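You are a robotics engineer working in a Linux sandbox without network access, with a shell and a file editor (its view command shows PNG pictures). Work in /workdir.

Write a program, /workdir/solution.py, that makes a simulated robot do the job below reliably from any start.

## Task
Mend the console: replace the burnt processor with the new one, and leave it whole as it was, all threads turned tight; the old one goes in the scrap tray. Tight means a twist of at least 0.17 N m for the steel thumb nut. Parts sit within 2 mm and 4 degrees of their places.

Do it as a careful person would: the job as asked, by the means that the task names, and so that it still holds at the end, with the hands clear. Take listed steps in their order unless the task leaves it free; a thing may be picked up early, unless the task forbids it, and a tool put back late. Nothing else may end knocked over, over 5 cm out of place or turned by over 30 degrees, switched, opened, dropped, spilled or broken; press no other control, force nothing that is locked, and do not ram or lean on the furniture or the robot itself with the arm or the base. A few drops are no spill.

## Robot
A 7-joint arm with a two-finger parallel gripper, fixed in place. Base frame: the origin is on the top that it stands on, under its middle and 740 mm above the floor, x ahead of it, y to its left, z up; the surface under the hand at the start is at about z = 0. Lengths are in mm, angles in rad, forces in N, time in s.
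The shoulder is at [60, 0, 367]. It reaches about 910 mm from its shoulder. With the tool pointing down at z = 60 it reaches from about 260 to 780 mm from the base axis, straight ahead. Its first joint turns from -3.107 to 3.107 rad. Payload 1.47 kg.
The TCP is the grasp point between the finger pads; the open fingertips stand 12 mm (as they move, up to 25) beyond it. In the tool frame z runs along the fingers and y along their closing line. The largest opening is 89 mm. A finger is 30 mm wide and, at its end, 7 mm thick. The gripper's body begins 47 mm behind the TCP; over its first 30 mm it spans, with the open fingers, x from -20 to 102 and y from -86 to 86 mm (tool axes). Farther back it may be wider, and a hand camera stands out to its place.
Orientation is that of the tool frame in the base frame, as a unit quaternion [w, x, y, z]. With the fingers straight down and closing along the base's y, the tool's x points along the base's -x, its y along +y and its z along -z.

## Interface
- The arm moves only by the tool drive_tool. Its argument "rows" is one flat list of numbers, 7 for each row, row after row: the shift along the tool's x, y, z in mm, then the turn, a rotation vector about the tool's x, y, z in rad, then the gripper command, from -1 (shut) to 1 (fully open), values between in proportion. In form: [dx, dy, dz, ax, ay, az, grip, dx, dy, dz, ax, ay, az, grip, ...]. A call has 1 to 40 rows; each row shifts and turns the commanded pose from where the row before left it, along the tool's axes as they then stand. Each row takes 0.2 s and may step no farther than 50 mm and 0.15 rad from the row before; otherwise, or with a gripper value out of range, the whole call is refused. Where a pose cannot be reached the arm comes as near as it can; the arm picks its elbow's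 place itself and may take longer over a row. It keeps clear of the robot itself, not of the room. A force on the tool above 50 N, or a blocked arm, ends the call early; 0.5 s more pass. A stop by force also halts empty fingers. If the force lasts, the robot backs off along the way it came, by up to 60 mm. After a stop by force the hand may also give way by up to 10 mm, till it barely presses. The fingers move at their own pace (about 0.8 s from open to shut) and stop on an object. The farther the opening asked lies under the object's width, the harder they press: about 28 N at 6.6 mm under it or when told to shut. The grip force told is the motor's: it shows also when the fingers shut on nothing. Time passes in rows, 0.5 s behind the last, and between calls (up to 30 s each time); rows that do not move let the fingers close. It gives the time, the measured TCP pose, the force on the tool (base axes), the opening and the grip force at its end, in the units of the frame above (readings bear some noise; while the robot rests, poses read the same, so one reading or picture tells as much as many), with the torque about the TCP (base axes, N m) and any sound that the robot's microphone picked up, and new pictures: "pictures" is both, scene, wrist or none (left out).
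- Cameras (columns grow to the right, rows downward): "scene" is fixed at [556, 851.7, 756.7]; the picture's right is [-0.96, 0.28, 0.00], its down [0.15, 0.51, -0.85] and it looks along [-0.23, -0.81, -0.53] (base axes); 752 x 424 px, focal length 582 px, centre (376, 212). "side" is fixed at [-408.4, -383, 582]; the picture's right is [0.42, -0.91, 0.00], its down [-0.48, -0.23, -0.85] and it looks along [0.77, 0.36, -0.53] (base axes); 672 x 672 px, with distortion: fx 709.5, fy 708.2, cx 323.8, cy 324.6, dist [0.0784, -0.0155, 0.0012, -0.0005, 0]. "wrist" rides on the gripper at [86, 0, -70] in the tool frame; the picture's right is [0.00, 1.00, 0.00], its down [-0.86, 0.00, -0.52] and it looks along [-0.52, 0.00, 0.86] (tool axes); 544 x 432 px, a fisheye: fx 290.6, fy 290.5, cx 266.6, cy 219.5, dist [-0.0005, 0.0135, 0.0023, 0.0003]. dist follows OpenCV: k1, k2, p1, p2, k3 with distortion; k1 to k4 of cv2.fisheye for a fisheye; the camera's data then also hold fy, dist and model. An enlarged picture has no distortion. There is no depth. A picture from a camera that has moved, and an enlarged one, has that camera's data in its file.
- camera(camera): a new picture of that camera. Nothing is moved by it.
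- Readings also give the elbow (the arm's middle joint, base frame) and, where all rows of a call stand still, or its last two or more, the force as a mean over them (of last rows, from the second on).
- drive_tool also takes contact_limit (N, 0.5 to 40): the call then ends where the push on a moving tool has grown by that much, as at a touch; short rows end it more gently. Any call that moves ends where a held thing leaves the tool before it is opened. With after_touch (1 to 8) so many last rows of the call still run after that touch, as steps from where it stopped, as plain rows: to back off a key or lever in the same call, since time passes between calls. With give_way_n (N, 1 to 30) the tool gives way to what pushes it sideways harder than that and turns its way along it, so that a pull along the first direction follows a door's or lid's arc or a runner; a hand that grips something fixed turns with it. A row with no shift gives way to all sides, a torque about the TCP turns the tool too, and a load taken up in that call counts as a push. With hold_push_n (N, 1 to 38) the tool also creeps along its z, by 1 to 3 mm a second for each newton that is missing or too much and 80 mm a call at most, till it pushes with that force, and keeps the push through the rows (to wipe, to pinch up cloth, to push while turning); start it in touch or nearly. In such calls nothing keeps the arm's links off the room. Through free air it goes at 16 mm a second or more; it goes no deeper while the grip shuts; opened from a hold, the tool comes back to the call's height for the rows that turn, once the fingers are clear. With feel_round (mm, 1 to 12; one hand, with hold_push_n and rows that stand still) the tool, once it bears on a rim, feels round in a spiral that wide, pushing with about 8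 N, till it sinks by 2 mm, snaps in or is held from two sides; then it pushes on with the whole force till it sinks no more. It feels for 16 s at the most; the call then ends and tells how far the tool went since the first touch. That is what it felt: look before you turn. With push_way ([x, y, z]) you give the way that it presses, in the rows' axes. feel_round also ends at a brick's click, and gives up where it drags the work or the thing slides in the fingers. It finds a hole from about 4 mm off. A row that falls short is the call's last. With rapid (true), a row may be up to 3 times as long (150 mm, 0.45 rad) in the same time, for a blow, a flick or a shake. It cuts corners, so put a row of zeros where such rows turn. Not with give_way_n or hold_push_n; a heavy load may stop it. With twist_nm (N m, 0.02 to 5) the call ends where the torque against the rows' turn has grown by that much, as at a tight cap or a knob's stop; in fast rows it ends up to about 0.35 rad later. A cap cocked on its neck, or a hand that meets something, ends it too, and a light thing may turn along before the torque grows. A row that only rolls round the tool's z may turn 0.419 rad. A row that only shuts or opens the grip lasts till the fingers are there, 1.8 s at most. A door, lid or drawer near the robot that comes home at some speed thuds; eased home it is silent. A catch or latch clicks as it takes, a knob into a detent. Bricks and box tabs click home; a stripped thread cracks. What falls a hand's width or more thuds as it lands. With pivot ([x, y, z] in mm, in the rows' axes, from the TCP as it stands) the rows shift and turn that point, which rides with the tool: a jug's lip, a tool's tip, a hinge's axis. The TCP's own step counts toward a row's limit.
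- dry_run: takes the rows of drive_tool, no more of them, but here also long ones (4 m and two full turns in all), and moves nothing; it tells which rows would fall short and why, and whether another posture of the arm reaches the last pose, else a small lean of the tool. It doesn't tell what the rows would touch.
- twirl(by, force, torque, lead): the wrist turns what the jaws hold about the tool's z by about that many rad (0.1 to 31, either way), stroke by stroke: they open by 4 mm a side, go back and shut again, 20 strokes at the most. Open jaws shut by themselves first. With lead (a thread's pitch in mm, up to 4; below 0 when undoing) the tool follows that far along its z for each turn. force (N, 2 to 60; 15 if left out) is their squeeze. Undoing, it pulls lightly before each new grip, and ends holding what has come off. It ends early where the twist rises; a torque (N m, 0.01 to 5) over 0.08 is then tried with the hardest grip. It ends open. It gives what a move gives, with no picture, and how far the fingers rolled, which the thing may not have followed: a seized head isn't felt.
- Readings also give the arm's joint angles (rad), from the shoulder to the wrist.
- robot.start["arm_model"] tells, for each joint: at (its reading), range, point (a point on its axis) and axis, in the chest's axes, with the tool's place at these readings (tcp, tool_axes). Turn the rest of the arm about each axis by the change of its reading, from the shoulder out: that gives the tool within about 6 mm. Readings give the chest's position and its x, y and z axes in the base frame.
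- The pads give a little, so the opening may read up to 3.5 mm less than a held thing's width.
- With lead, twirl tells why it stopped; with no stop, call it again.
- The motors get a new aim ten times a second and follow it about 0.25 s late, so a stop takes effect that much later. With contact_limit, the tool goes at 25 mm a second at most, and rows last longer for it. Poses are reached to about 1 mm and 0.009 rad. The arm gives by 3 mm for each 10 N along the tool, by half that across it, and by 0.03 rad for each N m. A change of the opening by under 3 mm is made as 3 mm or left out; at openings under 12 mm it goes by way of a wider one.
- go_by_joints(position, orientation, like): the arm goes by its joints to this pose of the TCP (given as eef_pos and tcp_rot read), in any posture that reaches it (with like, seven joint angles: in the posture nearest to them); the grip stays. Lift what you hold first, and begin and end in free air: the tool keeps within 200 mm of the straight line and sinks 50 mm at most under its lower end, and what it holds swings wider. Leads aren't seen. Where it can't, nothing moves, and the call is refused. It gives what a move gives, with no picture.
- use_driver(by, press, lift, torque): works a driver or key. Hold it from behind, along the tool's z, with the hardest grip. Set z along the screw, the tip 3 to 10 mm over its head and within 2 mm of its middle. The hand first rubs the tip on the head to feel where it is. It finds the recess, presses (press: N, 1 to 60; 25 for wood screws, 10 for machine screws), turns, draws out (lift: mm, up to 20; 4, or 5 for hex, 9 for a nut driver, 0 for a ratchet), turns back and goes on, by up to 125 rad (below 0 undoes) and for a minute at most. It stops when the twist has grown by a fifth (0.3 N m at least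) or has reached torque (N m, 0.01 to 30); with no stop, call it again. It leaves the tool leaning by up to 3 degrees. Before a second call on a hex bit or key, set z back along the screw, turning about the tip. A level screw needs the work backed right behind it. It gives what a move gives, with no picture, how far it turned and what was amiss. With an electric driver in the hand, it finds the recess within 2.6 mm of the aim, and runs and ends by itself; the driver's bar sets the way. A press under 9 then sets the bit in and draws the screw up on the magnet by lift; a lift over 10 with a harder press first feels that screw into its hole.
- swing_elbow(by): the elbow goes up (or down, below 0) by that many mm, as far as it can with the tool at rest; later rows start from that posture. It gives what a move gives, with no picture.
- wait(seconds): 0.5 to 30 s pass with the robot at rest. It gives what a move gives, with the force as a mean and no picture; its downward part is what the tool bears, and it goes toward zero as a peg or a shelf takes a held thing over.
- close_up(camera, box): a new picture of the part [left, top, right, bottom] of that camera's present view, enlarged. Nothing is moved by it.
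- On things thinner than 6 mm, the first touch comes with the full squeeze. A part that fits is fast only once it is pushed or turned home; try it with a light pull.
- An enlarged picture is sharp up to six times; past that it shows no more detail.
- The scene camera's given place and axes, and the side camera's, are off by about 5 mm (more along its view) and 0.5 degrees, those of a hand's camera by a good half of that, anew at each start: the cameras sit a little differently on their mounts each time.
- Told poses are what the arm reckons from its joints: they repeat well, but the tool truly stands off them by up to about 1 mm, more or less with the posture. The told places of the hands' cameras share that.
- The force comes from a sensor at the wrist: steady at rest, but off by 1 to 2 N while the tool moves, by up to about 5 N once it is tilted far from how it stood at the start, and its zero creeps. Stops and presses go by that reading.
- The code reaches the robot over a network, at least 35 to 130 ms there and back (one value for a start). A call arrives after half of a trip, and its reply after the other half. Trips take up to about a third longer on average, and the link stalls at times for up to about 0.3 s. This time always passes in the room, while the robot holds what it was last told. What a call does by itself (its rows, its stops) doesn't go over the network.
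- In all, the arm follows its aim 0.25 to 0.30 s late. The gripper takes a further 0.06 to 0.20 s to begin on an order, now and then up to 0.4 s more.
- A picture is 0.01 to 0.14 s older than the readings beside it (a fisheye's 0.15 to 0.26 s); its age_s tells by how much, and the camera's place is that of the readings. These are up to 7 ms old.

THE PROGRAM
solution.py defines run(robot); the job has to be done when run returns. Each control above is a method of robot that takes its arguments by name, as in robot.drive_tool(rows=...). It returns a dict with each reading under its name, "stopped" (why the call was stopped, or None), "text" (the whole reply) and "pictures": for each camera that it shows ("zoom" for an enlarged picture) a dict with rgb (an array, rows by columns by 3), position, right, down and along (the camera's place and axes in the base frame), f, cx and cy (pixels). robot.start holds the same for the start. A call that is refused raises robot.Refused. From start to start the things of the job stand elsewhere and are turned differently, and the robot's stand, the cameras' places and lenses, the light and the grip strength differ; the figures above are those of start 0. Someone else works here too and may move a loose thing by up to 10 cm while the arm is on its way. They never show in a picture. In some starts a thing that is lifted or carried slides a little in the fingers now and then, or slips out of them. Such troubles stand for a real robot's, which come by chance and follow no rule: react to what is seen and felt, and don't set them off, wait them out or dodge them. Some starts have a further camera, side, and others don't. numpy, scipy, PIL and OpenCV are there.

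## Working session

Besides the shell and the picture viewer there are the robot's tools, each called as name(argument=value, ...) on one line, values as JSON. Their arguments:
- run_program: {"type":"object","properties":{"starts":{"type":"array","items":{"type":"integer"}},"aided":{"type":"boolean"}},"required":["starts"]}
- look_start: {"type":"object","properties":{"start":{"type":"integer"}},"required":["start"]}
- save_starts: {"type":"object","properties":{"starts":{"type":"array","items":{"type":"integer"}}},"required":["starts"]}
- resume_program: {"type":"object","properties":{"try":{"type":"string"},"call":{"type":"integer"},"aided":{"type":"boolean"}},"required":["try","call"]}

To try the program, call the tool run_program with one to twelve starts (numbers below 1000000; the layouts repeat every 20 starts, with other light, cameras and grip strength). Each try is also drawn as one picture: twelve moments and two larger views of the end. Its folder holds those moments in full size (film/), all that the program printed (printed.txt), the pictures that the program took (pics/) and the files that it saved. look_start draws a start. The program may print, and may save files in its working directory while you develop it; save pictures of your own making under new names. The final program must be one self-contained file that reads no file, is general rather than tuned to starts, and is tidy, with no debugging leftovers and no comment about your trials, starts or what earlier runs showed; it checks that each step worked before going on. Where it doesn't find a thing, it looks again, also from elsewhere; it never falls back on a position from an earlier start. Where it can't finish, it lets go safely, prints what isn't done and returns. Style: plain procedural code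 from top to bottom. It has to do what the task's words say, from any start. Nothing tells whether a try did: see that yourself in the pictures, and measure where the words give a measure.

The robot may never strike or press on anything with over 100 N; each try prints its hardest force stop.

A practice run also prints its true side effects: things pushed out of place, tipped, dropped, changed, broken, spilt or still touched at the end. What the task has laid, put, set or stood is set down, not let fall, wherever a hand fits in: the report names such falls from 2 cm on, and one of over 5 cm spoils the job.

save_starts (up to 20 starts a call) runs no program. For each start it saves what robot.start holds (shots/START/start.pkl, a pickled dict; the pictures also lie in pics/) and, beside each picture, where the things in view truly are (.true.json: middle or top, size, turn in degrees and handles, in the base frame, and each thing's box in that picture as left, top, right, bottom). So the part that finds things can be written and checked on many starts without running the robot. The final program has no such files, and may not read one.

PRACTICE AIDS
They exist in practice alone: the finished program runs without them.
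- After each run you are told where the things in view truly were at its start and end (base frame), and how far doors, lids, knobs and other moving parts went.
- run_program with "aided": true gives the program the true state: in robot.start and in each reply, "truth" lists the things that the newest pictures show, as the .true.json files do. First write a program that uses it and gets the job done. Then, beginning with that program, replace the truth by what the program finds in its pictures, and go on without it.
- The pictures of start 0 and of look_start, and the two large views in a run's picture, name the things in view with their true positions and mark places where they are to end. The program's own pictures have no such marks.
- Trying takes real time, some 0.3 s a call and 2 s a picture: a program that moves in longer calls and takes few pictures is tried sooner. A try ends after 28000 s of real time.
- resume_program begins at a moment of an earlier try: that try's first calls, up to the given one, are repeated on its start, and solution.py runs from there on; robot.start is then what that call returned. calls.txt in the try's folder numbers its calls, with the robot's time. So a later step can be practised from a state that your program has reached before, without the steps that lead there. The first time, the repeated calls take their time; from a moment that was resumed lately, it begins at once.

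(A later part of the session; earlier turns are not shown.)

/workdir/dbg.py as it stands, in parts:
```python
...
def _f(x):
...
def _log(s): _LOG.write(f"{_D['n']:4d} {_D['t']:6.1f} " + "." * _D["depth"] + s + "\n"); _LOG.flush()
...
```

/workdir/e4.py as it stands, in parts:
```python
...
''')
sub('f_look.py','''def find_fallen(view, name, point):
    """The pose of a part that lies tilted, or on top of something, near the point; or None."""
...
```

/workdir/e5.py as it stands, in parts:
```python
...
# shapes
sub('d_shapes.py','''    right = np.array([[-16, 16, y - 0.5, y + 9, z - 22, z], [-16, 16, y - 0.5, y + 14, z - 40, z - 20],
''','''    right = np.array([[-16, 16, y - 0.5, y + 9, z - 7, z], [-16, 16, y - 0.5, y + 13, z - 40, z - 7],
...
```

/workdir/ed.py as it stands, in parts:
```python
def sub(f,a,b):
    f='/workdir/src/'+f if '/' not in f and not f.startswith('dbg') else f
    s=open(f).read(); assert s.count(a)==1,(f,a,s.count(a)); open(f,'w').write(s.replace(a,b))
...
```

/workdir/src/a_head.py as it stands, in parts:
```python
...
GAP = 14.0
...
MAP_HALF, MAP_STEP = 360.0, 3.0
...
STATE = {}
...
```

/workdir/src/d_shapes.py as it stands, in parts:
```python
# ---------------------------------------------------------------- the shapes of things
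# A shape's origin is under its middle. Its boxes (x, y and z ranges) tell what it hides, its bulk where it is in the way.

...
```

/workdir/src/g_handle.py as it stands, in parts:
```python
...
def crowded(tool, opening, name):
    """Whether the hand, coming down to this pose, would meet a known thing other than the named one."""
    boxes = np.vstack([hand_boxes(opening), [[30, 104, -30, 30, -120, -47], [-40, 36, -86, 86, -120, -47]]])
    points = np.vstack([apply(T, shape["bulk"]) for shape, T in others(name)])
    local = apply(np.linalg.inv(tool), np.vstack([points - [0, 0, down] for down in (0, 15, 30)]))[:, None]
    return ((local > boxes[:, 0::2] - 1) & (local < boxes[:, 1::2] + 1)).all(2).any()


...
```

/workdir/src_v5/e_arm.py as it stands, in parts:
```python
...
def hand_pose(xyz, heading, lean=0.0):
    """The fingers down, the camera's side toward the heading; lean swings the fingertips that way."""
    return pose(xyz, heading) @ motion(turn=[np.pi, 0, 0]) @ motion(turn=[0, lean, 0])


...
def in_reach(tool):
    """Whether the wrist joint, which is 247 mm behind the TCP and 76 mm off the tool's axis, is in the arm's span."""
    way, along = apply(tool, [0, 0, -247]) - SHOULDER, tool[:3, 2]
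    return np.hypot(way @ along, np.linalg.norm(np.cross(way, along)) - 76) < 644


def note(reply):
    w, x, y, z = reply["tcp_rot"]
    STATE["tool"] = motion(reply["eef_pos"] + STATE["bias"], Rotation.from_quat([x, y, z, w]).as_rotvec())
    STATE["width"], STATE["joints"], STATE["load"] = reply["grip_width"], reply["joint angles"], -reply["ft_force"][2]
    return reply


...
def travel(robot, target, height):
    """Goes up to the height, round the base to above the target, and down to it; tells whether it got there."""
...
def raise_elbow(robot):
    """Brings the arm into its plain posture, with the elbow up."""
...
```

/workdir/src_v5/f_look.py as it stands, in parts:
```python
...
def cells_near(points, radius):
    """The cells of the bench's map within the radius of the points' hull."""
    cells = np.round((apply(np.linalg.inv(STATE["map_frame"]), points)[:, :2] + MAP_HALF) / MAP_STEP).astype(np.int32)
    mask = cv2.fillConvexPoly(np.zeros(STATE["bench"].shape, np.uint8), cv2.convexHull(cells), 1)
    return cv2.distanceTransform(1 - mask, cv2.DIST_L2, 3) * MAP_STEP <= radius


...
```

```bash
cd /workdir && cat src/g_handle.py src/h_job.py
```

```text
# ---------------------------------------------------------------- taking and putting

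def offset_from_seat(name, T):
    """How far a part at T is off its seat: sideways, upward, and in angle."""
    shape = THINGS[name]
    off = np.linalg.inv(place_of("console") @ shape["seat"]) @ T
    turn = wrap(yaw_of(off), 2 * np.pi if shape["keyed"] else shape["period"]) if shape["period"] else 0.0
    return np.linalg.norm(off[:2, 3]), off[2, 3], max(abs(turn), tilt_of(off))


def sight_on_seat(robot, name):
    """Looks for a part on its seat, or a little over it; gives its pose or None."""
    shape = THINGS[name]
    seat = place_of("console") @ shape["seat"]
    view = look_at(robot, shape, seat)
    spread = (0.2, 0.2, 3, 0.005, 0.005, 0.005) if name in NUTS else (1, 1, 2, 0.02, 0.02, 0.02)
    T = best_fit(view, shape, [raised(seat, up) for up in (0, 3, 6)], spread, covers_for(name))
    return T if T is not None and offset_from_seat(name, T)[0] < 3 else None


def locate(robot, name):
    """Goes over a thing and measures where it is now, wherever it has got to."""
    for attempt in range(6):
        guess = place_of(name)
        heading = heading_of(grasps(name, guess)[0][0]) if "seat" in THINGS[name] else yaw_of(place_of("console"))
        travel(robot, viewpoint(guess[:3, 3], heading, TRAVEL_HEIGHT), TRAVEL_HEIGHT)
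        if name in STATE["seated"]:
            if not track_console(robot):
                continue
            T = sight_on_seat(robot, name)
            if T is not None:
                return T
            STATE["seated"].remove(name)
            STATE["places"][name] = guess
        T = sight(robot, name, guess, 25, LYING if tilt_of(guess) < 0.03 else TILTED)
        if T is None and attempt > 0:
            T = find_fallen(robot, name, guess[:3, 3])
        if T is None:
            T = spot_in(robot, look_wide(robot), name, guess[:3, 3])
        found = search(robot, name) if T is None else T
        if THINGS[name]["period"] == np.pi:
            found = found @ pose([0, 0, 0], np.pi * round((yaw_of(guess) - yaw_of(found)) / np.pi))
        STATE["places"][name] = found
        if T is not None and distance(T, guess) < 20:
            return found
    raise Stuck(f"the {name} could not be located")


def crowded(tool, opening, name):
    """Whether the hand, coming down to this pose, would meet a known thing other than the named one."""
    boxes = np.vstack([hand_boxes(opening), [[30, 104, -30, 30, -120, -47], [-40, 36, -86, 86, -120, -47]]])
    points = np.vstack([apply(T, shape["bulk"]) for shape, T in others(name)])
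    local = apply(np.linalg.inv(tool), np.vstack([points - [0, 0, down] for down in (0, 15, 30)]))[:, None]
    return ((local > boxes[:, 0::2] - 1) & (local < boxes[:, 1::2] + 1)).all(2).any()


def seat_pose(name, in_hand):
    """The tool's pose when a part, held in this way, is on its seat."""
    shape, console = THINGS[name], place_of("console")
    seat = console @ shape["seat"]
    if name in NUTS:
        tool = hand_pose(seat[:3, 3], yaw_of(console))
        return pose(-tool[:3, :3] @ in_hand[:3, 3]) @ tool
    tool = seat @ np.linalg.inv(in_hand)
    if not shape["keyed"] and abs(roll_of(tool)) > 2.2:
        tool = seat @ pose([0, 0, 0], np.pi) @ np.linalg.inv(in_hand)
    return tool


def suits_seat(name, in_hand):
    """Whether a part held in this way can go onto its seat with the hand upright and the fingers clear of the studs."""
    askew = wrap(heading_of(seat_pose(name, in_hand)) - yaw_of(place_of("console")), np.pi)
    return -in_hand[2, 2] > np.cos(0.15) and abs(askew) < 0.3 and abs(in_hand[0, 3]) < 20


def grasps(name, T, blocked=()):
    """The ways to take a part at T as pairs of tool pose and width, the best first; blocked ones were tried in vain."""
    shape, options = THINGS[name], []
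    if tilt_of(T) < 0.06:
        T = pose([*T[:2, 3], max(T[2, 3], 0)], yaw_of(T) if shape["period"] else yaw_of(place_of("console")))
    on_pedestal = shape["keyed"] and T[2, 3] > 8 and tilt_of(T) < 0.06
    grips, blocked = (shape["grips"][:1], ()) if name in STATE["seated"] else (shape["grips"], blocked)
    for (x, hold, width), turn in product(grips, np.arange(0, 2 * np.pi - 0.01, shape["period"] or np.pi / 6)):
        slope = abs((T @ pose([0, 0, 0], turn))[2, 1])
        for lean in (0, 0.25, 0.4, 0.5, 0.6, 0.7, 0.85):
            over = hold - 3.2 * on_pedestal + 12 * slope + 15 * np.sin(lean) - tip_length(width) * (1 - np.cos(lean))
            tool = T @ hand_pose([x, 0, over], turn, lean)
            if in_reach(tool):
                break
        in_hand = np.linalg.inv(tool) @ T
        wrist = max(abs(roll_of(tool)), abs(roll_of(seat_pose(name, in_hand))) if suits_seat(name, in_hand) else 2.8)
        cost = wrist + 0.1 * abs(wrap(turn)) + 3 * lean + 10 * slope + 5 * (abs(roll_of(tool)) > 2.7) + 3 * (x != 0)
        tries = sum(distance(tool, old) < 5 and abs(tool[:3, 1] @ old[:3, 1]) > 0.8 for old in blocked)
        options.append((cost + 7 * tries + 10 * crowded(tool, width + GAP, name) + 20 * (not in_reach(tool)), tool, width))
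    return [option[1:] for option in sorted(options, key=lambda option: option[0])]


def reach_for(robot, name, short=0.0):
    """Brings the open fingers down round a part, to their full depth or short of it; gives the part's pose.

    The fingertips move out as they shut, so after a touch they are drawn back by that much.
    """
    blocked = []
    for attempt in range(6):
        gap = GAP if attempt < 3 else GAP / 2
        STATE["opening"] = THINGS[name]["grips"][0][2] + gap
        T = locate(robot, name)
        tool, STATE["grip"] = grasps(name, T, blocked)[0]
        tool, STATE["opening"] = raised(tool, short), STATE["grip"] + gap
        before = motion(25 * T[:3, 2]) @ tool
        travel(robot, raised(before, TRAVEL_HEIGHT - before[2, 3]), TRAVEL_HEIGHT)
        if drive(robot, [before], 5, contact_limit=5):
            line_up(robot, before)
            STATE["idle_load"] = STATE["load"]
            free = drive(robot, [motion(tool[:3, 3] - STATE["tool"][:3, 3]) @ STATE["aim"]], 4, contact_limit=4)
            if STATE["tool"][2, 3] < tool[2, 3] + np.interp(attempt, (0, 3), (1.5, THINGS[name]["slack"])):
                if not free:
                    growth = tip_length(STATE["grip"]) - tip_length(STATE["opening"])
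                    drive(robot, [STATE["aim"] @ motion([0, 0, -growth - 0.5])])
                return T
        blocked.append(tool)
        rise(robot, TRAVEL_HEIGHT)
    raise Stuck(f"the fingers could not get round the {name}")


def holding():
    """Whether the part is still in the fingers; if it is not, it is noted as lying below them."""
    name = STATE["held"]
    if name is not None and abs(STATE["width"] - STATE["grip"]) > 5:
        T = place_of(name)
        STATE["places"][name], STATE["held"] = pose([*T[:2, 3], 0], yaw_of(T)), None
    return STATE["held"] is not None


def measure_held(robot, spread=(0.3, 0.3, 3)):
    """Measures how the part sits in the fingers, in which it may have slid; tells whether it is there.

    One picture tells depth poorly, so a part counts as shifted sideways only where nothing else fits as well.
    """
    if not holding():
        return False
    name = STATE["held"]
    shape, covers = THINGS[name], covers_for(name)
    view = look_at(robot, shape, place_of(name))
    tool, tilt = STATE["tool"], 0.005 if name in NUTS else 0.03
    slid = [raised(tool @ motion([x, 0, 0]) @ STATE["as_gripped"], up) for x in (0, -4, 4) for up in range(-15, 13, 3)]
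    best = 0.5
    for guesses, free in (([tool @ STATE["as_gripped"]], spread), (slid[:10], spread), (slid, (2, 2, 3))):
        fits = [fit_pose(view, shape, guess, (*free, tilt, tilt, 0.02), covers) for guess in guesses]
        T, share = max(fits, key=lambda fit: fit[1])
        if share > best + 0.1:
            STATE["in_hand"], best = np.linalg.inv(tool) @ T, share
        if best > 0.8:
            break
    return holding()


def carry_height():
    """How high the TCP is carried. A processor is held only by its thin edge, so it stays low."""
    name = STATE["held"]
    if name is None or not THINGS[name]["keyed"]:
        return TRAVEL_HEIGHT
    return LOW_CARRY + STATE["tool"][2, 3] - place_of(name)[2, 3]


def lift(robot, name, T):
    """Raises the gripped part, which was at T, unless something holds it down; tells whether it came along."""
    STATE["seated"].discard(name)
    STATE["places"][name], STATE["held"] = T, name
    STATE["in_hand"] = STATE["as_gripped"] = np.linalg.inv(STATE["tool"]) @ T
    measure_held(robot, (2, 2, 0.2))
    STATE["as_gripped"] = STATE["in_hand"]
    bottom, top, stalls = STATE["tool"][2, 3], carry_height(), 0
    for height in (bottom + 10, top, top, top, top):
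        if not holding() or stalls > (0 if name in NUTS else 2):
            break
        before = STATE["tool"][2, 3]
        stalls += not lower(robot, before - height, 6 + 3 * stalls, 5) and STATE["tool"][2, 3] < before + 1.5
        if STATE["load"] - STATE["idle_load"] > 3.5:
            lower(robot, STATE["tool"][2, 3] - bottom, 8, 2)
            break
        if holding() and STATE["tool"][2, 3] > top - 2:
            return True
    let_go(robot)
    STATE["places"][name] = T
    if offset_from_seat(name, T)[0] < 3:
        STATE["seated"].add(name)
    return False


def pick(robot, name):
    T = reach_for(robot, name)
    set_fingers(robot, 0)
    return lift(robot, name, T)


def let_go(robot):
    if STATE["held"] is not None:
        STATE["places"][STATE["held"]] = place_of(STATE["held"])
    STATE["held"] = None
    set_fingers(robot, STATE["grip"] + 10)
    lower(robot, STATE["tool"][2, 3] - TRAVEL_HEIGHT, 6, 5)


def low_way(tool):
    """Poses that take the held processor past the side of the studs to above a tool pose, or None."""
    console, name = place_of("console"), STATE["held"]
    studs = apply(console, [(STUD_X, 0, 0), (-STUD_X, 0, 0)])[:, :2]
    corners = apply(console, [(x, y, 0) for x in (-116, 0, 116) for y in (-60, 60)])[:, :2]
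    detours = [via for count in range(4) for via in permutations(corners, count)]
    routes = [np.array([STATE["aim"][:2, 3], *via, tool[:2, 3]]) for via in detours]
    for route in sorted(routes, key=lambda route: np.linalg.norm(np.diff(route, axis=0), axis=1).sum()):
        legs = [np.linspace(a, b, int(np.linalg.norm(b - a) / 18) + 3)[1:] for a, b in zip(route, route[1:])]
        points = np.vstack([route[0], *legs])
        radius = polar(points.T)[0]
        if np.linalg.norm(points[:, None] - studs, axis=2).min() < 52 or radius.min() < min(220, radius[0], radius[-1]):
            continue
        way = poses_along(points, tool, carry_height())
        if all(in_reach(T) and not crowded(T, STATE["grip"] + 2, name) for T in way[1:]):
            return way
    return None


def carry_over(robot, tool):
    """Carries the held part to above a tool pose; tells whether it got there with the part."""
    way = low_way(tool) if carry_height() < TRAVEL_HEIGHT else None
    if way is None:
        return travel(robot, raised(tool, TRAVEL_HEIGHT - tool[2, 3]), TRAVEL_HEIGHT) & holding()
    return drive(robot, way) & holding()


def set_down(robot, T):
    """Lowers the held part to T until it bears, and lets it go if that is at the right height; tells whether it did."""
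    name = STATE["held"]
    if carry_over(robot, T @ np.linalg.inv(STATE["in_hand"])) and measure_held(robot):
        above = raised(T @ np.linalg.inv(STATE["in_hand"]), 12)
        touched = not (drive(robot, [above], 5, contact_limit=4) and lower(robot, 18, 3, 2))
        if touched and measure_held(robot) and abs(place_of(name)[2, 3] - T[2, 3]) < 6:
            let_go(robot)
            return True
    holding()
    rise(robot, carry_height())
    return False


def shrunk(cells, half):
    """The cells round which a rectangle of these half sizes fits among the given cells."""
    room = np.ones([2 * int(size / MAP_STEP) + 1 for size in half[::-1]], np.uint8)
    return cv2.erode(cells.astype(np.uint8), room, borderValue=0) > 0


def bare_spots(name, margin, across=False):
    """The points of the bench's map with room for a part and the hand, along the console or across; nearest first."""
    free, order = STATE["bench"].copy(), -1 if across else 1
    for other, T in others(STATE["held"]):
        free &= ~cells_near(apply(T, other["bulk"]), 6)
    free = shrunk(free, np.add(THINGS[name]["half"], margin)[::order])
    free &= shrunk(STATE["low"], np.add((50, 85), margin)[::order])
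    spots = grid_points(np.eye(4), (MAP_HALF, MAP_HALF), MAP_STEP, 0)[::2, ::2][free[::2, ::2]]
    radius = polar(apply(STATE["map_frame"], spots).T)[0]
    spots = spots[(radius > 250 + 300 * lean_of(STATE["aim"])) & (radius < 670)]
    return spots[np.argsort(np.linalg.norm(apply(STATE["map_frame"], spots) - STATE["aim"][:3, 3], axis=1))]


def leaves_room(name, spot, large_spots):
    """Whether the large parts that are still to come off find places with this part at the spot."""
    waiting, half = len(STATE["seated"] & {"fan", "heat sink"}), np.array(THINGS["fan"]["half"])
    rest = large_spots[(np.abs(large_spots - spot)[:, :2] > half + THINGS[name]["half"] + 10).any(1), :2]
    return waiting == 0 or len(rest) > 0 and (waiting == 1 or (np.ptp(rest, axis=0) > 2 * half + 10).any())


def free_place(name):
    """The nearest place on the bench for the held part, a roomy one if there is one; or None."""
    turns = np.arange(0, 2 * np.pi - 0.01, THINGS[name]["period"] or np.pi / 12)
    for thrifty, margin, across in product(THRIFT, (14, 7, 0), (False, True)):
        large_spots = bare_spots("fan", margin)
        for spot in bare_spots(name, margin, across):
            if thrifty and not leaves_room(name, spot, large_spots):
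                continue
            frame = STATE["map_frame"] @ pose(spot, across * np.pi / 2)
            places = [frame @ pose([0, 0, 0], turn) for turn in turns]
            tools = [T @ np.linalg.inv(STATE["in_hand"]) for T in places]
            for T, tool in sorted(zip(places, tools), key=lambda pair: abs(wrap(heading_of(pair[1]) - yaw_of(frame)))):
                if name == "new processor" and abs(roll_of(hand_pose(T[:3, 3], yaw_of(T)))) > 2.2:
                    continue
                if abs(roll_of(tool)) < 2.4 and not crowded(tool, STATE["grip"] + 2 * GAP, name):
                    return T
    return None


def park(robot, name):
    """Sets the held part down on a bare place of the bench, unless it slips out on the way."""
    for _ in range(8):
        T = free_place(name)
        if T is None:
            break
        if set_down(robot, T) or not holding():
            return
        STATE["bench"] &= ~cells_near(T[None, :3, 3], 20)
    raise Stuck(f"there was no free place for the {name}")


def put_in_tray(robot, name):
    """Sets the held part down in the middle of the tray, unless it slips out on the way."""
    for attempt in range(4):
        tray = place_of("tray")
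        turns = [pose([*tray[:2, 3], 4], yaw_of(tray) + k * np.pi / 2) for k in range(4)]
        tools = [T @ np.linalg.inv(STATE["in_hand"]) for T in turns]
        costs = [abs(roll_of(tool) + 0.5) + 10 * crowded(tool, 54, name) for tool in tools]
        if not holding() or set_down(robot, turns[np.argsort(costs)[attempt // 2]]) or not holding():
            return
        locate(robot, "tray")
    raise Stuck(f"the {name} could not be set down in the tray")


def sink_onto_seat(robot, name):
    """Lowers the held part from just over its studs or socket, more firmly where it rubs; tells whether it is down."""
    for limit in (4, 7, 10):
        touched = not lower(robot, max(offset_from_seat(name, place_of(name))[1], 0) + 3, limit, 2)
        if not measure_held(robot):
            return False
        aside, over, _ = offset_from_seat(name, place_of(name))
        if aside > 4 or touched and over < (6.5 if name in NUTS else 1.0):
            return aside <= 4
    return False


def put_on_seat(robot, name):
    """Fits the held part onto its studs or into its socket and lets it go there, or else parks it again."""
    shape = THINGS[name]
    for nudge in [(0, 0, 0), (0, 0, 0), *ring(0, 0, 0.9, 0, count=5)[:, :3]]:
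        if carry_over(robot, seat_pose(name, STATE["in_hand"])) and track_console(robot) and measure_held(robot):
            if not suits_seat(name, STATE["in_hand"]):
                break
            near = drive(robot, [raised(seat_pose(name, STATE["in_hand"]), shape["entry"] + 6)], 5, contact_limit=4)
            if near and track_console(robot) and measure_held(robot):
                line_up(robot, pose(nudge) @ raised(seat_pose(name, STATE["in_hand"]), shape["entry"] + 3))
                if holding() and sink_onto_seat(robot, name):
                    if shape["keyed"]:
                        lower(robot, 6, 12, 1)
                    let_go(robot)
                    return
        if not holding():
            let_go(robot)
            return
        if STATE["tool"][2, 3] < carry_height() - 2:
            lower(robot, STATE["tool"][2, 3] - carry_height(), 6, 5)
    park(robot, name)
# ---------------------------------------------------------------- the steps of the job

def stroke(robot, angle, step, torque):
    """Grips the nut between the open fingers, turns it up to a torque and lets go; gives why it stopped, if it did.

    The stroke keeps to the middle of the wrist's range, where the hand stays over the stud.
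    """
    roll(robot, -angle / 2 - STATE["joints"][6])
    set_fingers(robot, 0)
    gripped = abs(STATE["width"] - NUT_WIDTH) < 4
    stopped = roll(robot, angle, step, twist_nm=torque) if gripped else "no nut in the fingers"
    set_fingers(robot, NUT_WIDTH + 9)
    return stopped


def turn_nut(robot, by):
    """Turns the nut between the open fingers by so many mm up its thread; gives why it stopped short, if it did."""
    count = int(abs(by) / PITCH * 2 * np.pi / STROKE) + 1
    for _ in range(count):
        stopped = stroke(robot, -by / count / PITCH * 2 * np.pi, 0.41, BEARING_TORQUE if by < 0 else UNDOING_TORQUE)
        if stopped:
            return stopped
        drive(robot, [raised(STATE["aim"], by / count)])
    return ""


def twist_tight(robot):
    """Turns the nut between the open fingers on until its twist is high enough; tells whether it got so far.

    If the fingers keep slipping, the last strokes settle for less, though still for more than the job asks.
    """
    for torque in [TIGHTENING_TORQUE] * 6 + list(np.linspace(TIGHTENING_TORQUE, LEAST_TORQUE, 4)[1:]):
        stopped = stroke(robot, STROKE, 0.071, float(torque))
        if stopped:
            return "torque" in stopped
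    return False


def unscrew(robot, name):
    """Turns a nut up to the end of its thread, or a turn on if it seems to be there; tells whether it ran freely."""
    over = offset_from_seat(name, reach_for(robot, name, 2))[1]
    return name not in STATE["seated"] or not turn_nut(robot, THREAD if over < 1.5 else max(THREAD - over, 0) + PITCH)


def on_bench(T):
    return abs(T[2, 3]) < 3 and tilt_of(T) < 0.1


def take_off(robot, name):
    """Takes a part off the console and leaves it on the bench."""
    for _ in range(6):
        if name in NUTS and name in STATE["seated"] and not unscrew(robot, name):
            continue
        if pick(robot, name):
            park(robot, name)
        if name not in STATE["seated"] and on_bench(locate(robot, name)):
            return
    raise Stuck(f"the {name} could not be taken off")


def in_tray(T):
    off = np.linalg.inv(levelled(place_of("tray"))) @ T
    return np.abs(off[:2, 3]).max() < 24 and T[2, 3] < 9


def scrap(robot, name):
    """Brings a part into the scrap tray, unless it lies there."""
    for _ in range(6):
        locate(robot, "tray")
        if name not in STATE["seated"] and in_tray(locate(robot, name)):
            return
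        if pick(robot, name):
            put_in_tray(robot, name)
    raise Stuck(f"the {name} did not get into the tray")


def sits_right(robot, name):
    """Looks whether a part is on its seat; a nut may still be high on its thread."""
    STATE["seated"].add(name)
    T = locate(robot, name)
    aside, over, turn = offset_from_seat(name, T)
    if aside < 1.8 and over < (8 if name in NUTS else 1.2 if THINGS[name]["keyed"] else 1.8) and turn < 0.06:
        STATE["seated"].add(name)
        return True
    STATE["seated"].discard(name)
    STATE["places"][name] = T
    return False


def put_on(robot, name):
    """Brings a part from where it lies onto its seat."""
    for _ in range(8):
        if pick(robot, name):
            if suits_seat(name, STATE["in_hand"]):
                put_on_seat(robot, name)
            else:
                park(robot, name)
        if offset_from_seat(name, place_of(name))[0] < 5 and sits_right(robot, name):
            return
    raise Stuck(f"the {name} could not be fitted")


def reach_for_nut(robot, name):
    """Brings the open fingers round a nut on its stud; gives its height over the seat."""
    for _ in range(3):
        over = offset_from_seat(name, reach_for(robot, name, 2))[1]
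        if name in STATE["seated"]:
            return over
        put_on(robot, name)
    raise Stuck(f"the {name} did not stay on its stud")


def is_down(robot, name):
    """Looks whether a nut is down on the fan."""
    aside, over, _ = offset_from_seat(name, locate(robot, name))
    return aside < 2 and over < 2


def back_off(robot, name):
    """Undoes a nut by one turn. A nut that bears alone tips the fan, and this lets it lie level again."""
    for _ in range(3):
        reach_for_nut(robot, name)
        if not turn_nut(robot, PITCH):
            return
    raise Stuck(f"the {name} could not be backed off")


def run_down(robot, name):
    """Turns a nut down until it bears on the fan. One that binds higher up is backed off and tried again."""
    for _ in range(6):
        if "torque" in turn_nut(robot, -reach_for_nut(robot, name) - 2):
            if is_down(robot, name):
                return
            back_off(robot, name)
    raise Stuck(f"the {name} did not run down its thread")


def tighten(robot, name):
    """Turns a nut that is down on the fan on until it is tight."""
    for _ in range(4):
        reach_for_nut(robot, name)
        if twist_tight(robot) and is_down(robot, name):
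            return
        run_down(robot, name)
    raise Stuck(f"the {name} did not get tight")


def get_ready(robot):
    """Finds the console and everything else that the job needs."""
    STATE["places"]["console"] = find_console(robot)
    STATE["seated"] = {"fan", "heat sink", "burnt processor", *NUTS}
    STATE["places"].update({name: place_of(name) for name in STATE["seated"]})
    calibrate(robot)
    survey(robot)


def withdraw(robot):
    """Sets down what is still held and takes the hand clear."""
    try:
        if holding():
            rise(robot, carry_height())
            park(robot, STATE["held"])
    except (Stuck, robot.Refused):
        lower(robot, STATE["tool"][2, 3] - 20, 3)
        let_go(robot)
    rise(robot, 250)


def run(robot):
    STATE["bias"] = np.zeros(3)
    note(robot.start)
    lens = make_view(robot.start["pictures"]["wrist"], True)
    STATE.update(aim=STATE["tool"], opening=FULL_OPENING, lens=lens, mount=np.linalg.inv(STATE["tool"]) @ lens["told"],
                 mount_error=np.eye(4), places={"stand": np.eye(4)}, seated=set(), held=None)
    steps = [(take_off, "first nut"), (take_off, "second nut"), (take_off, "fan"), (take_off, "heat sink"),
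             (scrap, "burnt processor"), (put_on, "new processor"), (put_on, "heat sink"), (put_on, "fan"),
             (put_on, "first nut"), (run_down, "first nut"), (back_off, "first nut"), (put_on, "second nut"),
             (run_down, "second nut"), (tighten, "second nut"), (tighten, "first nut"), (tighten, "second nut"),
             (scrap, "burnt processor")]
    try:
        get_ready(robot)
        while steps:
            step, name = steps[0]
            step(robot, name)
            steps.pop(0)
        print("The console is mended, and the burnt processor is in the scrap tray.")
    except Exception as trouble:
        left = ", ".join(f"{step.__name__.replace('_', ' ')} the {name}" for step, name in steps)
        print(f"Stopped: {trouble}. Not done: {left}.")
    withdraw(robot)
```

```bash
cd /workdir && cat dbg.py && cat ed.py && cat plan_test.py && cat x_break.py && ls runs | tail -30
```

```text
# ======== development logging (not part of the final program)
import time as _time, traceback as _tb
_LOG = open("log.txt", "w"); _D = dict(depth=0, t=0.0, n=0, truth={})
def _f(x):
    if isinstance(x, np.ndarray) and x.shape == (4, 4):
        if x[2, 2] < -0.3: return f"H({x[0,3]:.1f},{x[1,3]:.1f},{x[2,3]:.1f} h{np.degrees(heading_of(x)):.1f} l{np.degrees(lean_of(x)):.1f})"
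        return f"P({x[0,3]:.1f},{x[1,3]:.1f},{x[2,3]:.1f} y{np.degrees(yaw_of(x)):.1f} t{np.degrees(tilt_of(x)):.1f})"
    if isinstance(x, np.ndarray): return str(np.round(x, 1).tolist()) if x.size < 8 else "arr"
    if isinstance(x, (float, np.floating)): return f"{x:.2f}"
    if isinstance(x, dict): return ""
    if isinstance(x, (list, tuple)): return "[" + " ".join(_f(y) for y in x[:6]) + "]" if len(x) < 7 else f"[{len(x)}]"
    if isinstance(x, (str, int, bool, np.bool_)) or x is None: return str(x)[:40]
    return ""
def _log(s): _LOG.write(f"{_D['n']:4d} {_D['t']:6.1f} " + "." * _D["depth"] + s + "\n"); _LOG.flush()
def _wrap(name, head=False, extra=None):
    fn = globals()[name]
    def w(*a, **k):
        sig = " ".join(s for s in map(_f, a[:3]) if s)
        if head: _log(f"> {name} {sig}")
        _D["depth"] += 1
        try: r = fn(*a, **k)
        finally: _D["depth"] -= 1
        _log(f"< {name} {sig} = {_f(r)} {extra(r, *a) if extra else ''}")
        return r
    w.__name__ = name
    globals()[name] = w
_TN = {"fan": "cooling fan", "first nut": "steel thumb nut", "second nut": "steel thumb nut", "console": "open console", "tray": "scrap tray"}
def _tr(name): return " ".join(f"T{t.get('centre', t.get('top'))}y{t['yaw']}t{t.get('tilt')}" for t in _D["truth"].get(_TN.get(name, name), []))
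for _n in ("find_console", "survey", "take_off", "scrap", "put_on", "tighten", "run_down", "back_off", "pick", "unscrew", "turn_nut", "park", "put_in_tray", "put_on_seat", "search", "withdraw"): _wrap(_n, True)
_wrap("calibrate", True, lambda r, *a: f"{np.round(STATE['mount_error'][:3,3],2)} {np.round(Rotation.from_matrix(STATE['mount_error'][:3,:3]).as_rotvec()*1000,1)} {_f(place_of('console'))} {_tr('fan')} bias {np.round(STATE['bias'],2)}")
for _n in ("locate", "sight_on_seat"): _wrap(_n, False, lambda r, robot, name: f"q{_D.get('q')} " + _tr(name))
_wrap("sight", False, lambda r, robot, name, *a: f"q{_D.get('q')}")
for _n in ("spot_in", "free_place", "sits_right", "lift", "set_down", "low_way", "twist_tight"): _wrap(_n)
_wrap("reach_for", False, lambda r, *a: f"{_f(STATE['tool'])} j3 {STATE['joints'][2]:.1f}")
_wrap("find_fallen", False, lambda r, v, name, *a: f"q{_D.get('q')} " + _tr(name))
_wrap("measure_held", False, lambda r, *a: f"{np.round(STATE['in_hand'][:3,3],2)} {np.round(Rotation.from_matrix(STATE['in_hand'][:3,:3]@np.diag([1,-1,-1])).as_rotvec()*1000)} w{STATE['width']} q{_D.get('q')}")
_wrap("line_up", False, lambda r, robot, T: f"err {np.round(STATE['tool'][:3,3]-T[:3,3],2)} {np.round(Rotation.from_matrix(STATE['tool'][:3,:3]@T[:3,:3].T).as_rotvec()*1000)}")
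_wrap("lower", False, lambda r, *a: f"{_f(STATE['tool'])} F{_D['F']} " + (_f(offset_from_seat(STATE['held'], place_of(STATE['held']))) if STATE['held'] else ""))
_sv = survey
def survey(robot):
    import pickle
    _sv(robot); pickle.dump({k: v for k, v in STATE.items() if k != "lens"}, open("state.pkl", "wb"))
_ag, _lw = agreement, look_at
def agreement(*a):
    q = _ag(*a); _D["q"] = (_D.get("q") or []) + [round(float(q), 2)]
    if len(_D["q"]) > 4: _D["q"] = _D["q"][:1] + [max(_D["q"][1:-2])] + _D["q"][-2:]
    return q
def look_at(*a, **k): _D["q"] = []; return _lw(*a, **k)
class _Robot:
    def __init__(s, r): s.r = r; s.start = r.start; s.Refused = r.Refused
    def __getattr__(s, name):
        def call(**k):
            _D["n"] += 1
            try: r = getattr(s.r, name)(**k)
            except s.Refused as e: _log(f"REFUSED {name} {e}"); raise
            _D["t"] = r.get("time", _D["t"]); _D["F"] = r.get("ft_force", _D.get("F"))
            if r.get("truth"):
                for t in r["truth"]: _D["truth"][t["name"]] = [u for u in r["truth"] if u["name"] == t["name"]]
            skip = ("time", "eef_pos", "tcp_rot", "ft_", "mean force", "grip_w", "grasp_f", "joint", "elbow", "chest", "stops so far", "taken", "picture")
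            ex = [l.replace("the force on the tool changed by as much as was asked; the commanded pose now lies on the row's line as far as the tool got", "touch")[:230] for l in r["text"].split("\n") if l and not l.startswith(skip)]
            if name in ("twirl", "go_by_joints", "swing_elbow", "dry_run") or (name == "drive_tool" and (ex or "hold_push_n" in k)):
                _log(f"! {name} {({a: b for a, b in k.items() if a in ('by', 'feel_round', 'hold_push_n', 'contact_limit')})} {r.get('eef_pos')} w{r.get('grip_width')} F{r.get('ft_force')} j{np.round(r.get('joint angles', [0]*7), 1)[[2,6]]} " + " | ".join(ex))
            return r
        return call
_run = run
def run(robot):
    try: _run(_Robot(robot))
    except Exception: _log(_tb.format_exc()); print(_tb.format_exc()[-600:])
    import pickle; pickle.dump({k: v for k, v in STATE.items() if k != "lens"}, open("end.pkl", "wb"))
    if "bench" in STATE: cv2.imwrite("bench.png", STATE["bench"].astype(np.uint8)[::-1] * 255)
    print("t", _D["t"], "calls", _D["n"])
def sub(f,a,b):
    f='/workdir/src/'+f if '/' not in f and not f.startswith('dbg') else f
    s=open(f).read(); assert s.count(a)==1,(f,a,s.count(a)); open(f,'w').write(s.replace(a,b))
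def func(f,name,new):
    """replace top-level function `name` in src/f by text `new` ('' deletes)"""
    import re
    f='/workdir/src/'+f; s=open(f).read()
    m=re.search(r'^def '+name+r'\(.*?(?=^(?:def |# |[A-Z_]+ = )|\Z)',s,re.S|re.M); assert m,name
    tail='' if m.end()==len(s) else '\n\n'
    open(f,'w').write(s[:m.start()]+(new.strip('\n')+'\n'+tail if new else '')+s[m.end():])
exec(open('/workdir/dev.py').read())
THRIFT=(True,False) if sys.argv[1]=='1' else (False,)
_bs=bare_spots
def bare_spots(name,margin,across=False):
    global last; last=(margin,int(across)); return _bs(name,margin,across)
ims=[]; seen={}
for f in sorted(glob.glob('/workdir/runs/02[0234]*/state.pkl')):
    s=int(f.split('start')[1].split('/')[0])
    if s%20 in (0,3,5,8,11,13,16,17,18,19,6,9) and seen.get(s%20,0)<(3 if s%20 in(8,18) else 1): seen[s%20]=seen.get(s%20,0)+1
    else: continue
    STATE.update(pickle.load(open(f,'rb'))); F=STATE['map_frame']; out=[]
    STATE['places']['stand']=np.eye(4)
    STATE['low']=np.any([STATE['bench'],*[cells_near(apply(T, shape['edges'][:, :3]), 45) for shape, T in others(None)]],0)
    im=np.dstack([STATE['bench']*200]*3).astype(np.uint8)
    r=polar(grid_points(F,(MAP_HALF,MAP_HALF),MAP_STEP,0).transpose(2,0,1))[0]; im[(r<250)|(r>670)]//=2
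    for name in (*NUTS,'fan','heat sink'):
        x=THINGS[name]['seat'][0,3]
        STATE['seated'].discard(name); STATE['held']=name; STATE['grip']=THINGS[name]['grips'][0][2]
        STATE['in_hand']=motion([0,0,THINGS[name]['grips'][0][1]],[np.pi,0,0]); STATE['aim']=STATE['tool']=F@hand_pose([x,0,130],0)
        t=time.time(); T=free_place(name); STATE['held']=None
        if T is None: out.append(None); continue
        STATE['places'][name]=T; out.append(f"{np.round((np.linalg.inv(F)@T)[:2,3]).astype(int).tolist()}m{last[0]}{'x'*last[1]} {time.time()-t:.0f}s")
        im[cells_near(apply(T,THINGS[name]['edges'][:,:3]),1)]=(255,0,0)
    print(s%20,*out,flush=True); ims.append(im[::-1])
show(ims,6,f'/tmp/p{sys.argv[1]}.png')
_wd = withdraw
def withdraw(robot):
    _wd(robot)
    if set(NUTS) <= STATE["seated"]:
        for name in NUTS:
            reach_for(robot, name, 2)
            roll(robot, 0.5 - STATE["joints"][6]); set_fingers(robot, 0)
            t0 = note(robot.wait(seconds=0.6))["ft_torque"][2]; out = []
            for k in range(9):
                roll(robot, -0.02)
                out.append(round(note(robot.wait(seconds=0.5))["ft_torque"][2] - t0, 2))
            _log(f"BREAK {name} {out}")
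            set_fingers(robot, 33.5); twist_tight(robot)
        rise(robot, 250)
022_start126
022_start127
022_start128
022_start130
022_start133
022_start138
023_start121
023_start140
023_start141
023_start142
023_start143
023_start144
023_start145
023_start146
023_start147
023_start148
023_start149
023_start150
024_start151
024_start152
024_start153
024_start154
024_start155
024_start156
024_start157
024_start158
024_start159
024_start160
024_start161
024_start162
```

```bash
cd /workdir && grep -v "< sight" runs/024_start160/log.txt | cut -c1-220 | tail -90
```

```text
 377  618.6 ...< lower -10.00 6 = True H(380.7,85.3,40.4 h44.8 l0.3) F[-0.1, 0.2, -0.4] [230.87 0.10 0.00]
 378  620.4 ...< lower -27.84 6 = True H(380.5,85.7,67.8 h44.8 l0.3) F[0.0, -0.2, -0.3] [231.20 27.50 0.00]
 378  620.4 ..< lift new processor P(381.0,85.5,10.0 y44.9 t0.0) = True 
 378  620.4 .< pick new processor = True 
 378  620.4 .> put_on_seat new processor
 378  620.4 ..< low_way H(321.5,-138.0,40.3 h44.8 l0.4) = [19] 
 383  627.4 ..< measure_held  = True [-0.25 -0.2  26.63] [ 2. -2.  1.] w44.0 q[0.37, 0.98, 0.24, 0.29]
 388  631.6 ..< measure_held  = True [-0.25 -0.14 26.5 ] [ 3. -8.  1.] w44.0 q[0.34, 0.99, 0.19, 0.25]
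 392  636.4 ..< line_up H(321.4,-138.1,53.5 h44.9 l0.5) = None err [-0.31 -0.   -0.3 ] [ 3. -7.  3.]
 393  638.2 ...! drive_tool {'contact_limit': 4} [321.0, -137.3, 47.1] w44.0 F[-0.4, -0.3, 1.2] j[ 0.1 -1.2] stopped in row 5: the force on the tool changed by as much as was asked; the commanded pose now lies on the row
 393  638.2 ..< lower 9.71 4 = False H(321.1,-138.2,47.1 h45.0 l0.8) F[-0.4, -0.3, 1.2] [0.13 0.61 0.01]
 395  639.3 ..< measure_held  = True [-0.21 -0.12 26.94] [ 2. -3. -2.] w44.0 q[0.32, 0.99, 0.12, 0.1]
 396  641.8 ...! drive_tool {'contact_limit': 12} [321.0, -137.2, 47.0] w44.0 F[-0.2, -0.1, 1.6] j[ 0.1 -1.2] stopped in row 6: the force on the tool changed by as much as was asked; the commanded pose now lies on the ro
 396  641.8 ..< lower 6 12 = False H(321.1,-138.1,47.0 h45.0 l0.8) F[-0.2, -0.1, 1.6] [0.13 0.06 0.01]
 398  647.4 ..< lower -93.00 6 = True H(321.7,-136.9,140.1 h45.0 l0.8) F[-0.3, -0.2, -0.1] 
 398  647.4 .< put_on_seat new processor = None 
 403  651.0 ..< locate new processor = P(321.6,-138.2,20.0 y45.1 t0.2) q[1.0, 1.0, 1.0] T[321.0, -137.0, 25.0]y-135.0t0
 403  651.0 .< sits_right new processor = True 
 403  651.0 < put_on new processor = None 
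 403  651.0 > put_on heat sink
 403  651.0 .> pick heat sink
 406  657.0 ...< locate heat sink = P(279.4,124.4,0.0 y45.3 t0.0) q[0.98, 0.98, 0.98] T[279.0, 125.0, 19.0]y-135.0t0
 416  671.7 ...< line_up H(279.4,124.4,49.0 h45.3 l0.0) = None err [0.11 0.15 0.69] [-3.  3.  5.]
 417  673.8 ..< reach_for heat sink = P(279.4,124.4,0.0 y45.3 t0.0) H(279.6,124.4,23.7 h45.5 l-0.1) j3 -0.1
 420  676.7 ...< measure_held [2 2 0.20] = True [ 0.   -0.06 23.3 ] [-0.  1.  3.] w52.0 q[0.96]
 421  678.1 ...< lower -10.00 6 = True H(278.6,124.9,33.1 h45.4 l-0.1) F[-0.4, -0.1, -1.2] [266.36 -19.08 0.01]
 422  684.2 ...< lower -106.90 6 = True H(279.5,124.5,141.6 h45.5 l0.2) F[-0.3, -0.2, -1.1] [265.98 89.42 0.01]
 422  684.2 ..< lift heat sink P(279.4,124.4,0.0 y45.3 t0.0) = True 
 422  684.2 .< pick heat sink = True 
 422  684.2 .> put_on_seat heat sink
 427  691.8 ..< measure_held  = True [ 0.41 -0.13 23.61] [1. 2. 1.] w52.0 q[0.96]
 432  696.3 ..< measure_held  = True [-0.08 -0.25 23.07] [0. 3. 1.] w52.0 q[0.95]
 441  705.9 ..< line_up H(321.1,-137.9,109.2 h44.9 l-0.2) = None err [-0.19  0.59 -0.26] [-1. -1.  4.]
 442  712.6 ...! drive_tool {'contact_limit': 4} [321.3, -136.9, 52.7] w52.0 F[-0.5, -0.6, 0.4] j[ 1.2 -0.2] stopped in row 30: the force on the tool changed by as much as was asked; the commanded pose now lies on the ro
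 442  712.6 ..< lower 59.74 4 = False H(321.4,-137.8,52.7 h45.1 l-0.3) F[-0.5, -0.6, 0.4] [0.29 0.54 0.00]
 444  713.7 ..< measure_held  = True [ 0.03 -0.29 23.5 ] [1. 3. 1.] w52.0 q[0.95]
 446  719.4 ..< lower -87.40 6 = True H(321.2,-137.2,140.5 h45.0 l-0.0) F[-0.2, -0.5, -0.1] 
 446  719.4 .< put_on_seat heat sink = None 
 451  724.2 ..< locate heat sink = P(321.5,-137.6,29.5 y45.0 t0.1) q[0.98, 0.98, 0.72] T[321.0, -137.0, 48.0]y-135.0t0
 451  724.2 .< sits_right heat sink = True 
 451  724.2 < put_on heat sink = None 
 451  724.2 > put_on fan
 451  724.2 .> pick fan
 454  728.1 ...< locate fan = P(473.8,13.6,0.0 y44.8 t0.0) q[1.0, 1.0, 1.0] T[474.0, 14.0, 8.0]y-135.0t0
 462  741.3 ...< line_up H(473.8,13.6,49.8 h44.8 l0.0) = None err [ 0.02 -0.02 -0.5 ] [-5. -4. -3.]
 463  743.3 ..< reach_for fan = P(473.8,13.6,0.0 y44.8 t0.0) H(474.0,13.9,25.1 h44.6 l-0.1) j3 1.0
 466  746.2 ...< measure_held [2 2 0.20] = True [-0.05 -0.21 25.31] [9. 1. 1.] w50.0 q[0.99]
 467  747.7 ...< lower -10.00 6 = True H(473.7,13.4,35.0 h44.7 l-0.1) F[-0.1, -0.6, -0.6] [214.63 -45.32 0.01]
 468  752.7 ...< lower -105.00 6 = True H(473.4,13.7,140.7 h44.7 l-0.1) F[-0.1, -0.3, -0.6] [214.63 60.38 0.01]
 468  752.7 ..< lift fan P(473.8,13.6,0.0 y44.8 t0.0) = True 
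 468  752.7 .< pick fan = True 
 468  752.7 .> put_on_seat fan
 473  759.0 ..< measure_held  = True [-0.08 -0.45 25.42] [ 7.  3. -1.] w50.0 q[0.97]
 478  763.8 ..< measure_held  = True [-2.000e-02 -1.500e-01  2.547e+01] [ 8.  3. -1.] w50.0 q[0.98]
 487  773.4 ..< line_up H(321.1,-137.7,99.5 h44.8 l-0.1) = None err [ 0.62 -0.07  0.13] [ 2. -3. -2.]
 488  776.5 ...! drive_tool {'contact_limit': 4} [321.6, -136.8, 80.3] w50.0 F[-0.1, -0.5, 0.1] j[ 1.3 -0.3] stopped in row 12: the force on the tool changed by as much as was asked; the commanded pose now lies on the ro
 488  776.5 ..< lower 22.13 4 = False H(321.7,-137.7,80.3 h44.7 l-0.0) F[-0.1, -0.5, 0.1] [0.63 -0.17 0.00]
 490  777.6 ..< measure_held  = True [-0.09 -0.06 25.13] [ 7.  3. -1.] w50.0 q[0.99]
 492  782.1 ..< lower -59.80 6 = True H(320.7,-137.6,140.0 h44.7 l0.0) F[-0.3, -0.4, -0.3] 
 492  782.1 .< put_on_seat fan = None 
 497  787.0 ..< locate fan = P(321.7,-137.6,55.1 y44.7 t0.1) q[0.98, 0.98, 0.98] T[321.0, -137.0, 63.0]y-135.0t0
 497  787.0 .< sits_right fan = True 
 497  787.0 < put_on fan = None 
 497  787.0 > put_on first nut
 497  787.0 .> pick first nut
 500  791.3 ...< locate first nut = P(310.4,37.5,-0.0 y44.4 t0.0) q[0.86, 0.84, 0.86] T[310.0, 38.0, 7.0]y88.0t0 T[34.0, -264.0, 7.0]y75.0t0
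 511  807.5 ...< line_up H(310.4,37.5,51.2 h44.9 l0.0) = None err [-0.05  0.06 -0.1 ] [-3.  3. -3.]
 512  809.6 ..< reach_for first nut = P(310.4,37.5,-0.0 y44.4 t0.0) H(310.2,37.5,25.8 h44.7 l-0.3) j3 1.0
 515  812.3 ...< measure_held [2 2 0.20] = True [ 2.100e-01 -2.000e-02  2.578e+01] [0. 5. 5.] w24.0 q[0.87]
 516  813.5 ...< lower -10.00 6 = True H(310.7,37.3,36.0 h44.7 l-0.3) F[-0.3, -0.4, -0.8] [144.47 -59.72 0.00]
 517  818.4 ...< lower -104.00 6 = True H(310.7,37.2,140.8 h44.7 l-0.3) F[-0.2, -0.1, -0.4] [144.37 45.08 0.00]
 517  818.4 ..< lift first nut P(310.4,37.5,-0.0 y44.4 t0.0) = True 
 517  818.4 .< pick first nut = True 
 517  818.4 .> put_on_seat first nut
 518  819.9 ..! drive_tool {} [331.6, 3.4, 141.4] w0.0 F[-0.5, -0.4, -0.4] j[ 1.8 -0. ] heard: thud | stopped in row 5: the held thing left the tool; the commanded pose is now the measured one
 520  822.0 ..< lower 1.50 6 = True H(331.4,2.7,140.8 h44.7 l-0.3) F[-0.3, -0.3, -0.5] 
 520  822.0 .< put_on_seat first nut = None 
 520  822.0 .> pick first nut
 527  829.1 ....< spot_in first nut = P(278.1,40.4,0.0 y44.9 t0.0) 
 530  834.6 ...< locate first nut = P(278.8,39.8,0.0 y44.9 t0.0) q[0.81, 0.82, 0.81] T[278.0, 41.0, 7.0]y87.0t0 T[34.0, -264.0, 7.0]y75.0t0
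 532  839.4 ...! drive_tool {'contact_limit': 5} [278.6, 40.7, 93.3] w38.8 F[-0.1, -0.5, -0.4] j[ 2.5 -0.3] stopped in row 12: the arm was blocked (arm near the robot's body); the commanded pose is now the measured one
 536  843.2 ...< locate first nut = P(278.7,40.1,0.0 y44.9 t0.0) q[0.78, 0.78, 0.78, 0.77] T[278.0, 41.0, 7.0]y87.0t0 T[34.0, -264.0, 7.0]y75.0t0
 538  846.9 ...! drive_tool {'contact_limit': 5} [278.7, 40.7, 134.0] w38.8 F[-0.4, -0.3, -0.6] j[2.5 0.3] stopped in row 3: the arm was blocked (arm near the robot's body); the commanded pose is now the measured one
 542  851.8 ...< locate first nut = P(278.7,39.9,-0.0 y44.9 t0.0) q[0.77, 0.77, 0.76, 0.77] T[278.0, 41.0, 7.0]y87.0t0 T[34.0, -264.0, 7.0]y75.0t0
 544  857.0 ...! drive_tool {'contact_limit': 5} [278.9, 40.6, 98.0] w32.0 F[-0.3, -0.1, -0.3] j[ 2.5 -0.3] stopped in row 11: the arm was blocked (arm near the robot's body); the commanded pose is now the measured one
 548  860.9 ...< locate first nut = P(278.7,39.9,-0.0 y44.9 t0.0) q[0.82, 0.83, 0.82] T[278.0, 41.0, 7.0]y87.0t0 T[34.0, -264.0, 7.0]y75.0t0
 550  866.0 ...! drive_tool {'contact_limit': 5} [279.6, 40.7, 95.2] w32.0 F[-0.5, -0.3, -0.3] j[2.5 0.2] stopped in row 11: the arm was blocked (arm near the robot's body); the commanded pose is now the measured one
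 551  867.1 ...! drive_tool {} [281.0, 41.1, 116.8] w32.0 F[-0.3, -0.3, -0.4] j[2.5 0.3] stopped in row 2: the arm was blocked (arm near the robot's body); the commanded pose is now the measured one
 551  867.1 > withdraw 
 552  868.9 < withdraw  = None 
```

```bash
cd /workdir && python3 - <<'E'
import sys; sys.path.insert(0,'/workdir')
from ed import *
sub('g_handle.py','product(THRIFT, (14','product((True, False), (14')
sub('f_look.py','cv2.DIST_L2, 3) * MAP_STEP <= radius','cv2.DIST_L2, 3) <= radius / MAP_STEP')
sub('d_shapes.py',"# A shape's origin is under its middle. Its boxes (x, y and z ranges) tell what it hides, its bulk where it is in the way.",
 "# A shape's origin is under its middle. Its boxes (x, y and z ranges) hide what is behind them, and its bulk (points)\n# is what the hand has to keep clear of.")
sub('g_handle.py','''        options.append((cost + 7 * tries + 10 * crowded(tool, width + GAP, name) + 20 * (not in_reach(tool)), tool, width))
''','''        cost += 7 * tries + 10 * crowded(tool, width + GAP, name) + 20 * (not in_reach(tool))
        options.append((cost, tool, width))
''')
E
awk 'length>120{print FILENAME": "FNR}' src/*.py
cat > x_elbow.py <<'E'

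def _j(tag, r=None):
    r = r or {}
    _log(f"{tag} {_f(STATE['tool'])} j{np.round(STATE['joints'],2).tolist()} e{r.get('elbow')} " + " | ".join(l[:150] for l in r.get('text','').split('\n') if 'elbow' in l or 'stop' in l))
def _run(robot):
    STATE["bias"] = np.zeros(3); note(robot.start)
    STATE.update(aim=STATE["tool"], opening=40, held=None)
    h = np.pi/4
    travel(robot, hand_pose([400,-50,380], h), 380); raise_elbow(robot); _j("begin", robot.wait(seconds=0.5))
    pts = [(279,124),(321,-137),(473,13),(321,-137),(310,37),(331,3),(278,40)]
    for mode in (0, 1, 2):
        for p in pts:
            ok = travel(robot, hand_pose([*p,140], h), 140); _j(f"m{mode} at {ok}", robot.wait(seconds=0.5))
            if mode == 1 or mode == 0 and p == pts[-1]:
                for k in range(2):
                    r = note(robot.swing_elbow(by=300)); _j("   swing", r)
            if mode == 2 and abs(STATE["joints"][2]) > 0.5:
                try: raise_elbow(robot)
                except Exception as e: _log(str(e))
                _j("   joints", robot.wait(seconds=0.5))
        travel(robot, hand_pose([400,-50,380], h), 380); _j("high", robot.wait(seconds=0.5)); raise_elbow(robot); _j("reset", robot.wait(seconds=0.5))
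E
python3 build.py debug x_elbow.py; cat build.py
```

```text
1538 lines
import glob,sys
s='\n'.join(open(f).read().rstrip('\n')+'\n\n' for f in sorted(glob.glob('/workdir/src/*.py'))).rstrip('\n')+'\n'
if len(sys.argv)>1: s+=open('/workdir/dbg.py').read()
for f in sys.argv[2:]: s+=open(f).read()
open('/workdir/solution.py','w').write(s); compile(s,'solution.py','exec'); print(len(s.split('\n')),'lines')
```

run_program(starts=[160], aided=true)

```text
start 160: the program ran to its end; ended at 124 s after 70 calls; force stops 0; side effects: none; picture: runs/025_start160/film.png
truly, at the start (base frame, mm): new processor middle [380.0, 86.0, 15.0], turned -135.0 degrees; heat sink middle [321.0, -137.0, 47.0], turned -135.0 degrees; cooling fan middle [321.0, -137.0, 62.0], turned -135.0 degrees; steel thumb nut middle [361.0, -98.0, 76.0], turned -135.0 degrees; steel thumb nut middle [281.0, -177.0, 76.0], turned -135.0 degrees; scrap tray top [137.0, -309.0, 4.0], turned 47.0 degrees; red plug middle [614.0, 94.0, 6.0], turned 45.0 degrees; red plug middle [638.0, 118.0, 6.0], turned 45.0 degrees; red patch lead middle [549.0, 183.0, 3.0]; blue plug middle [664.0, 144.0, 6.0], turned 45.0 degrees; blue plug middle [688.0, 168.0, 6.0], turned 45.0 degrees; blue patch lead middle [598.0, 233.0, 3.0]; open console middle [331.0, -147.0, 42.0], turned -135.0 degrees; yellow plug middle [632.0, 365.0, 6.0], turned -45.0 degrees; leaflet middle [489.0, -317.0, 133.0], turned -133.0 degrees; yellow plug middle [608.0, 389.0, 6.0], turned -45.0 degrees
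truly, at the end (base frame, mm): new processor middle [380.0, 86.0, 15.0], turned -135.0 degrees; heat sink middle [321.0, -137.0, 47.0], turned -135.0 degrees; cooling fan middle [321.0, -137.0, 62.0], turned -135.0 degrees; steel thumb nut middle [361.0, -98.0, 76.0], turned -135.0 degrees; steel thumb nut middle [281.0, -177.0, 76.0], turned -135.0 degrees; scrap tray top [137.0, -309.0, 4.0], turned 47.0 degrees; open console middle [331.0, -147.0, 42.0], turned -135.0 degrees; leaflet middle [489.0, -317.0, 133.0], turned -133.0 degrees
t 124.1 calls 70
```

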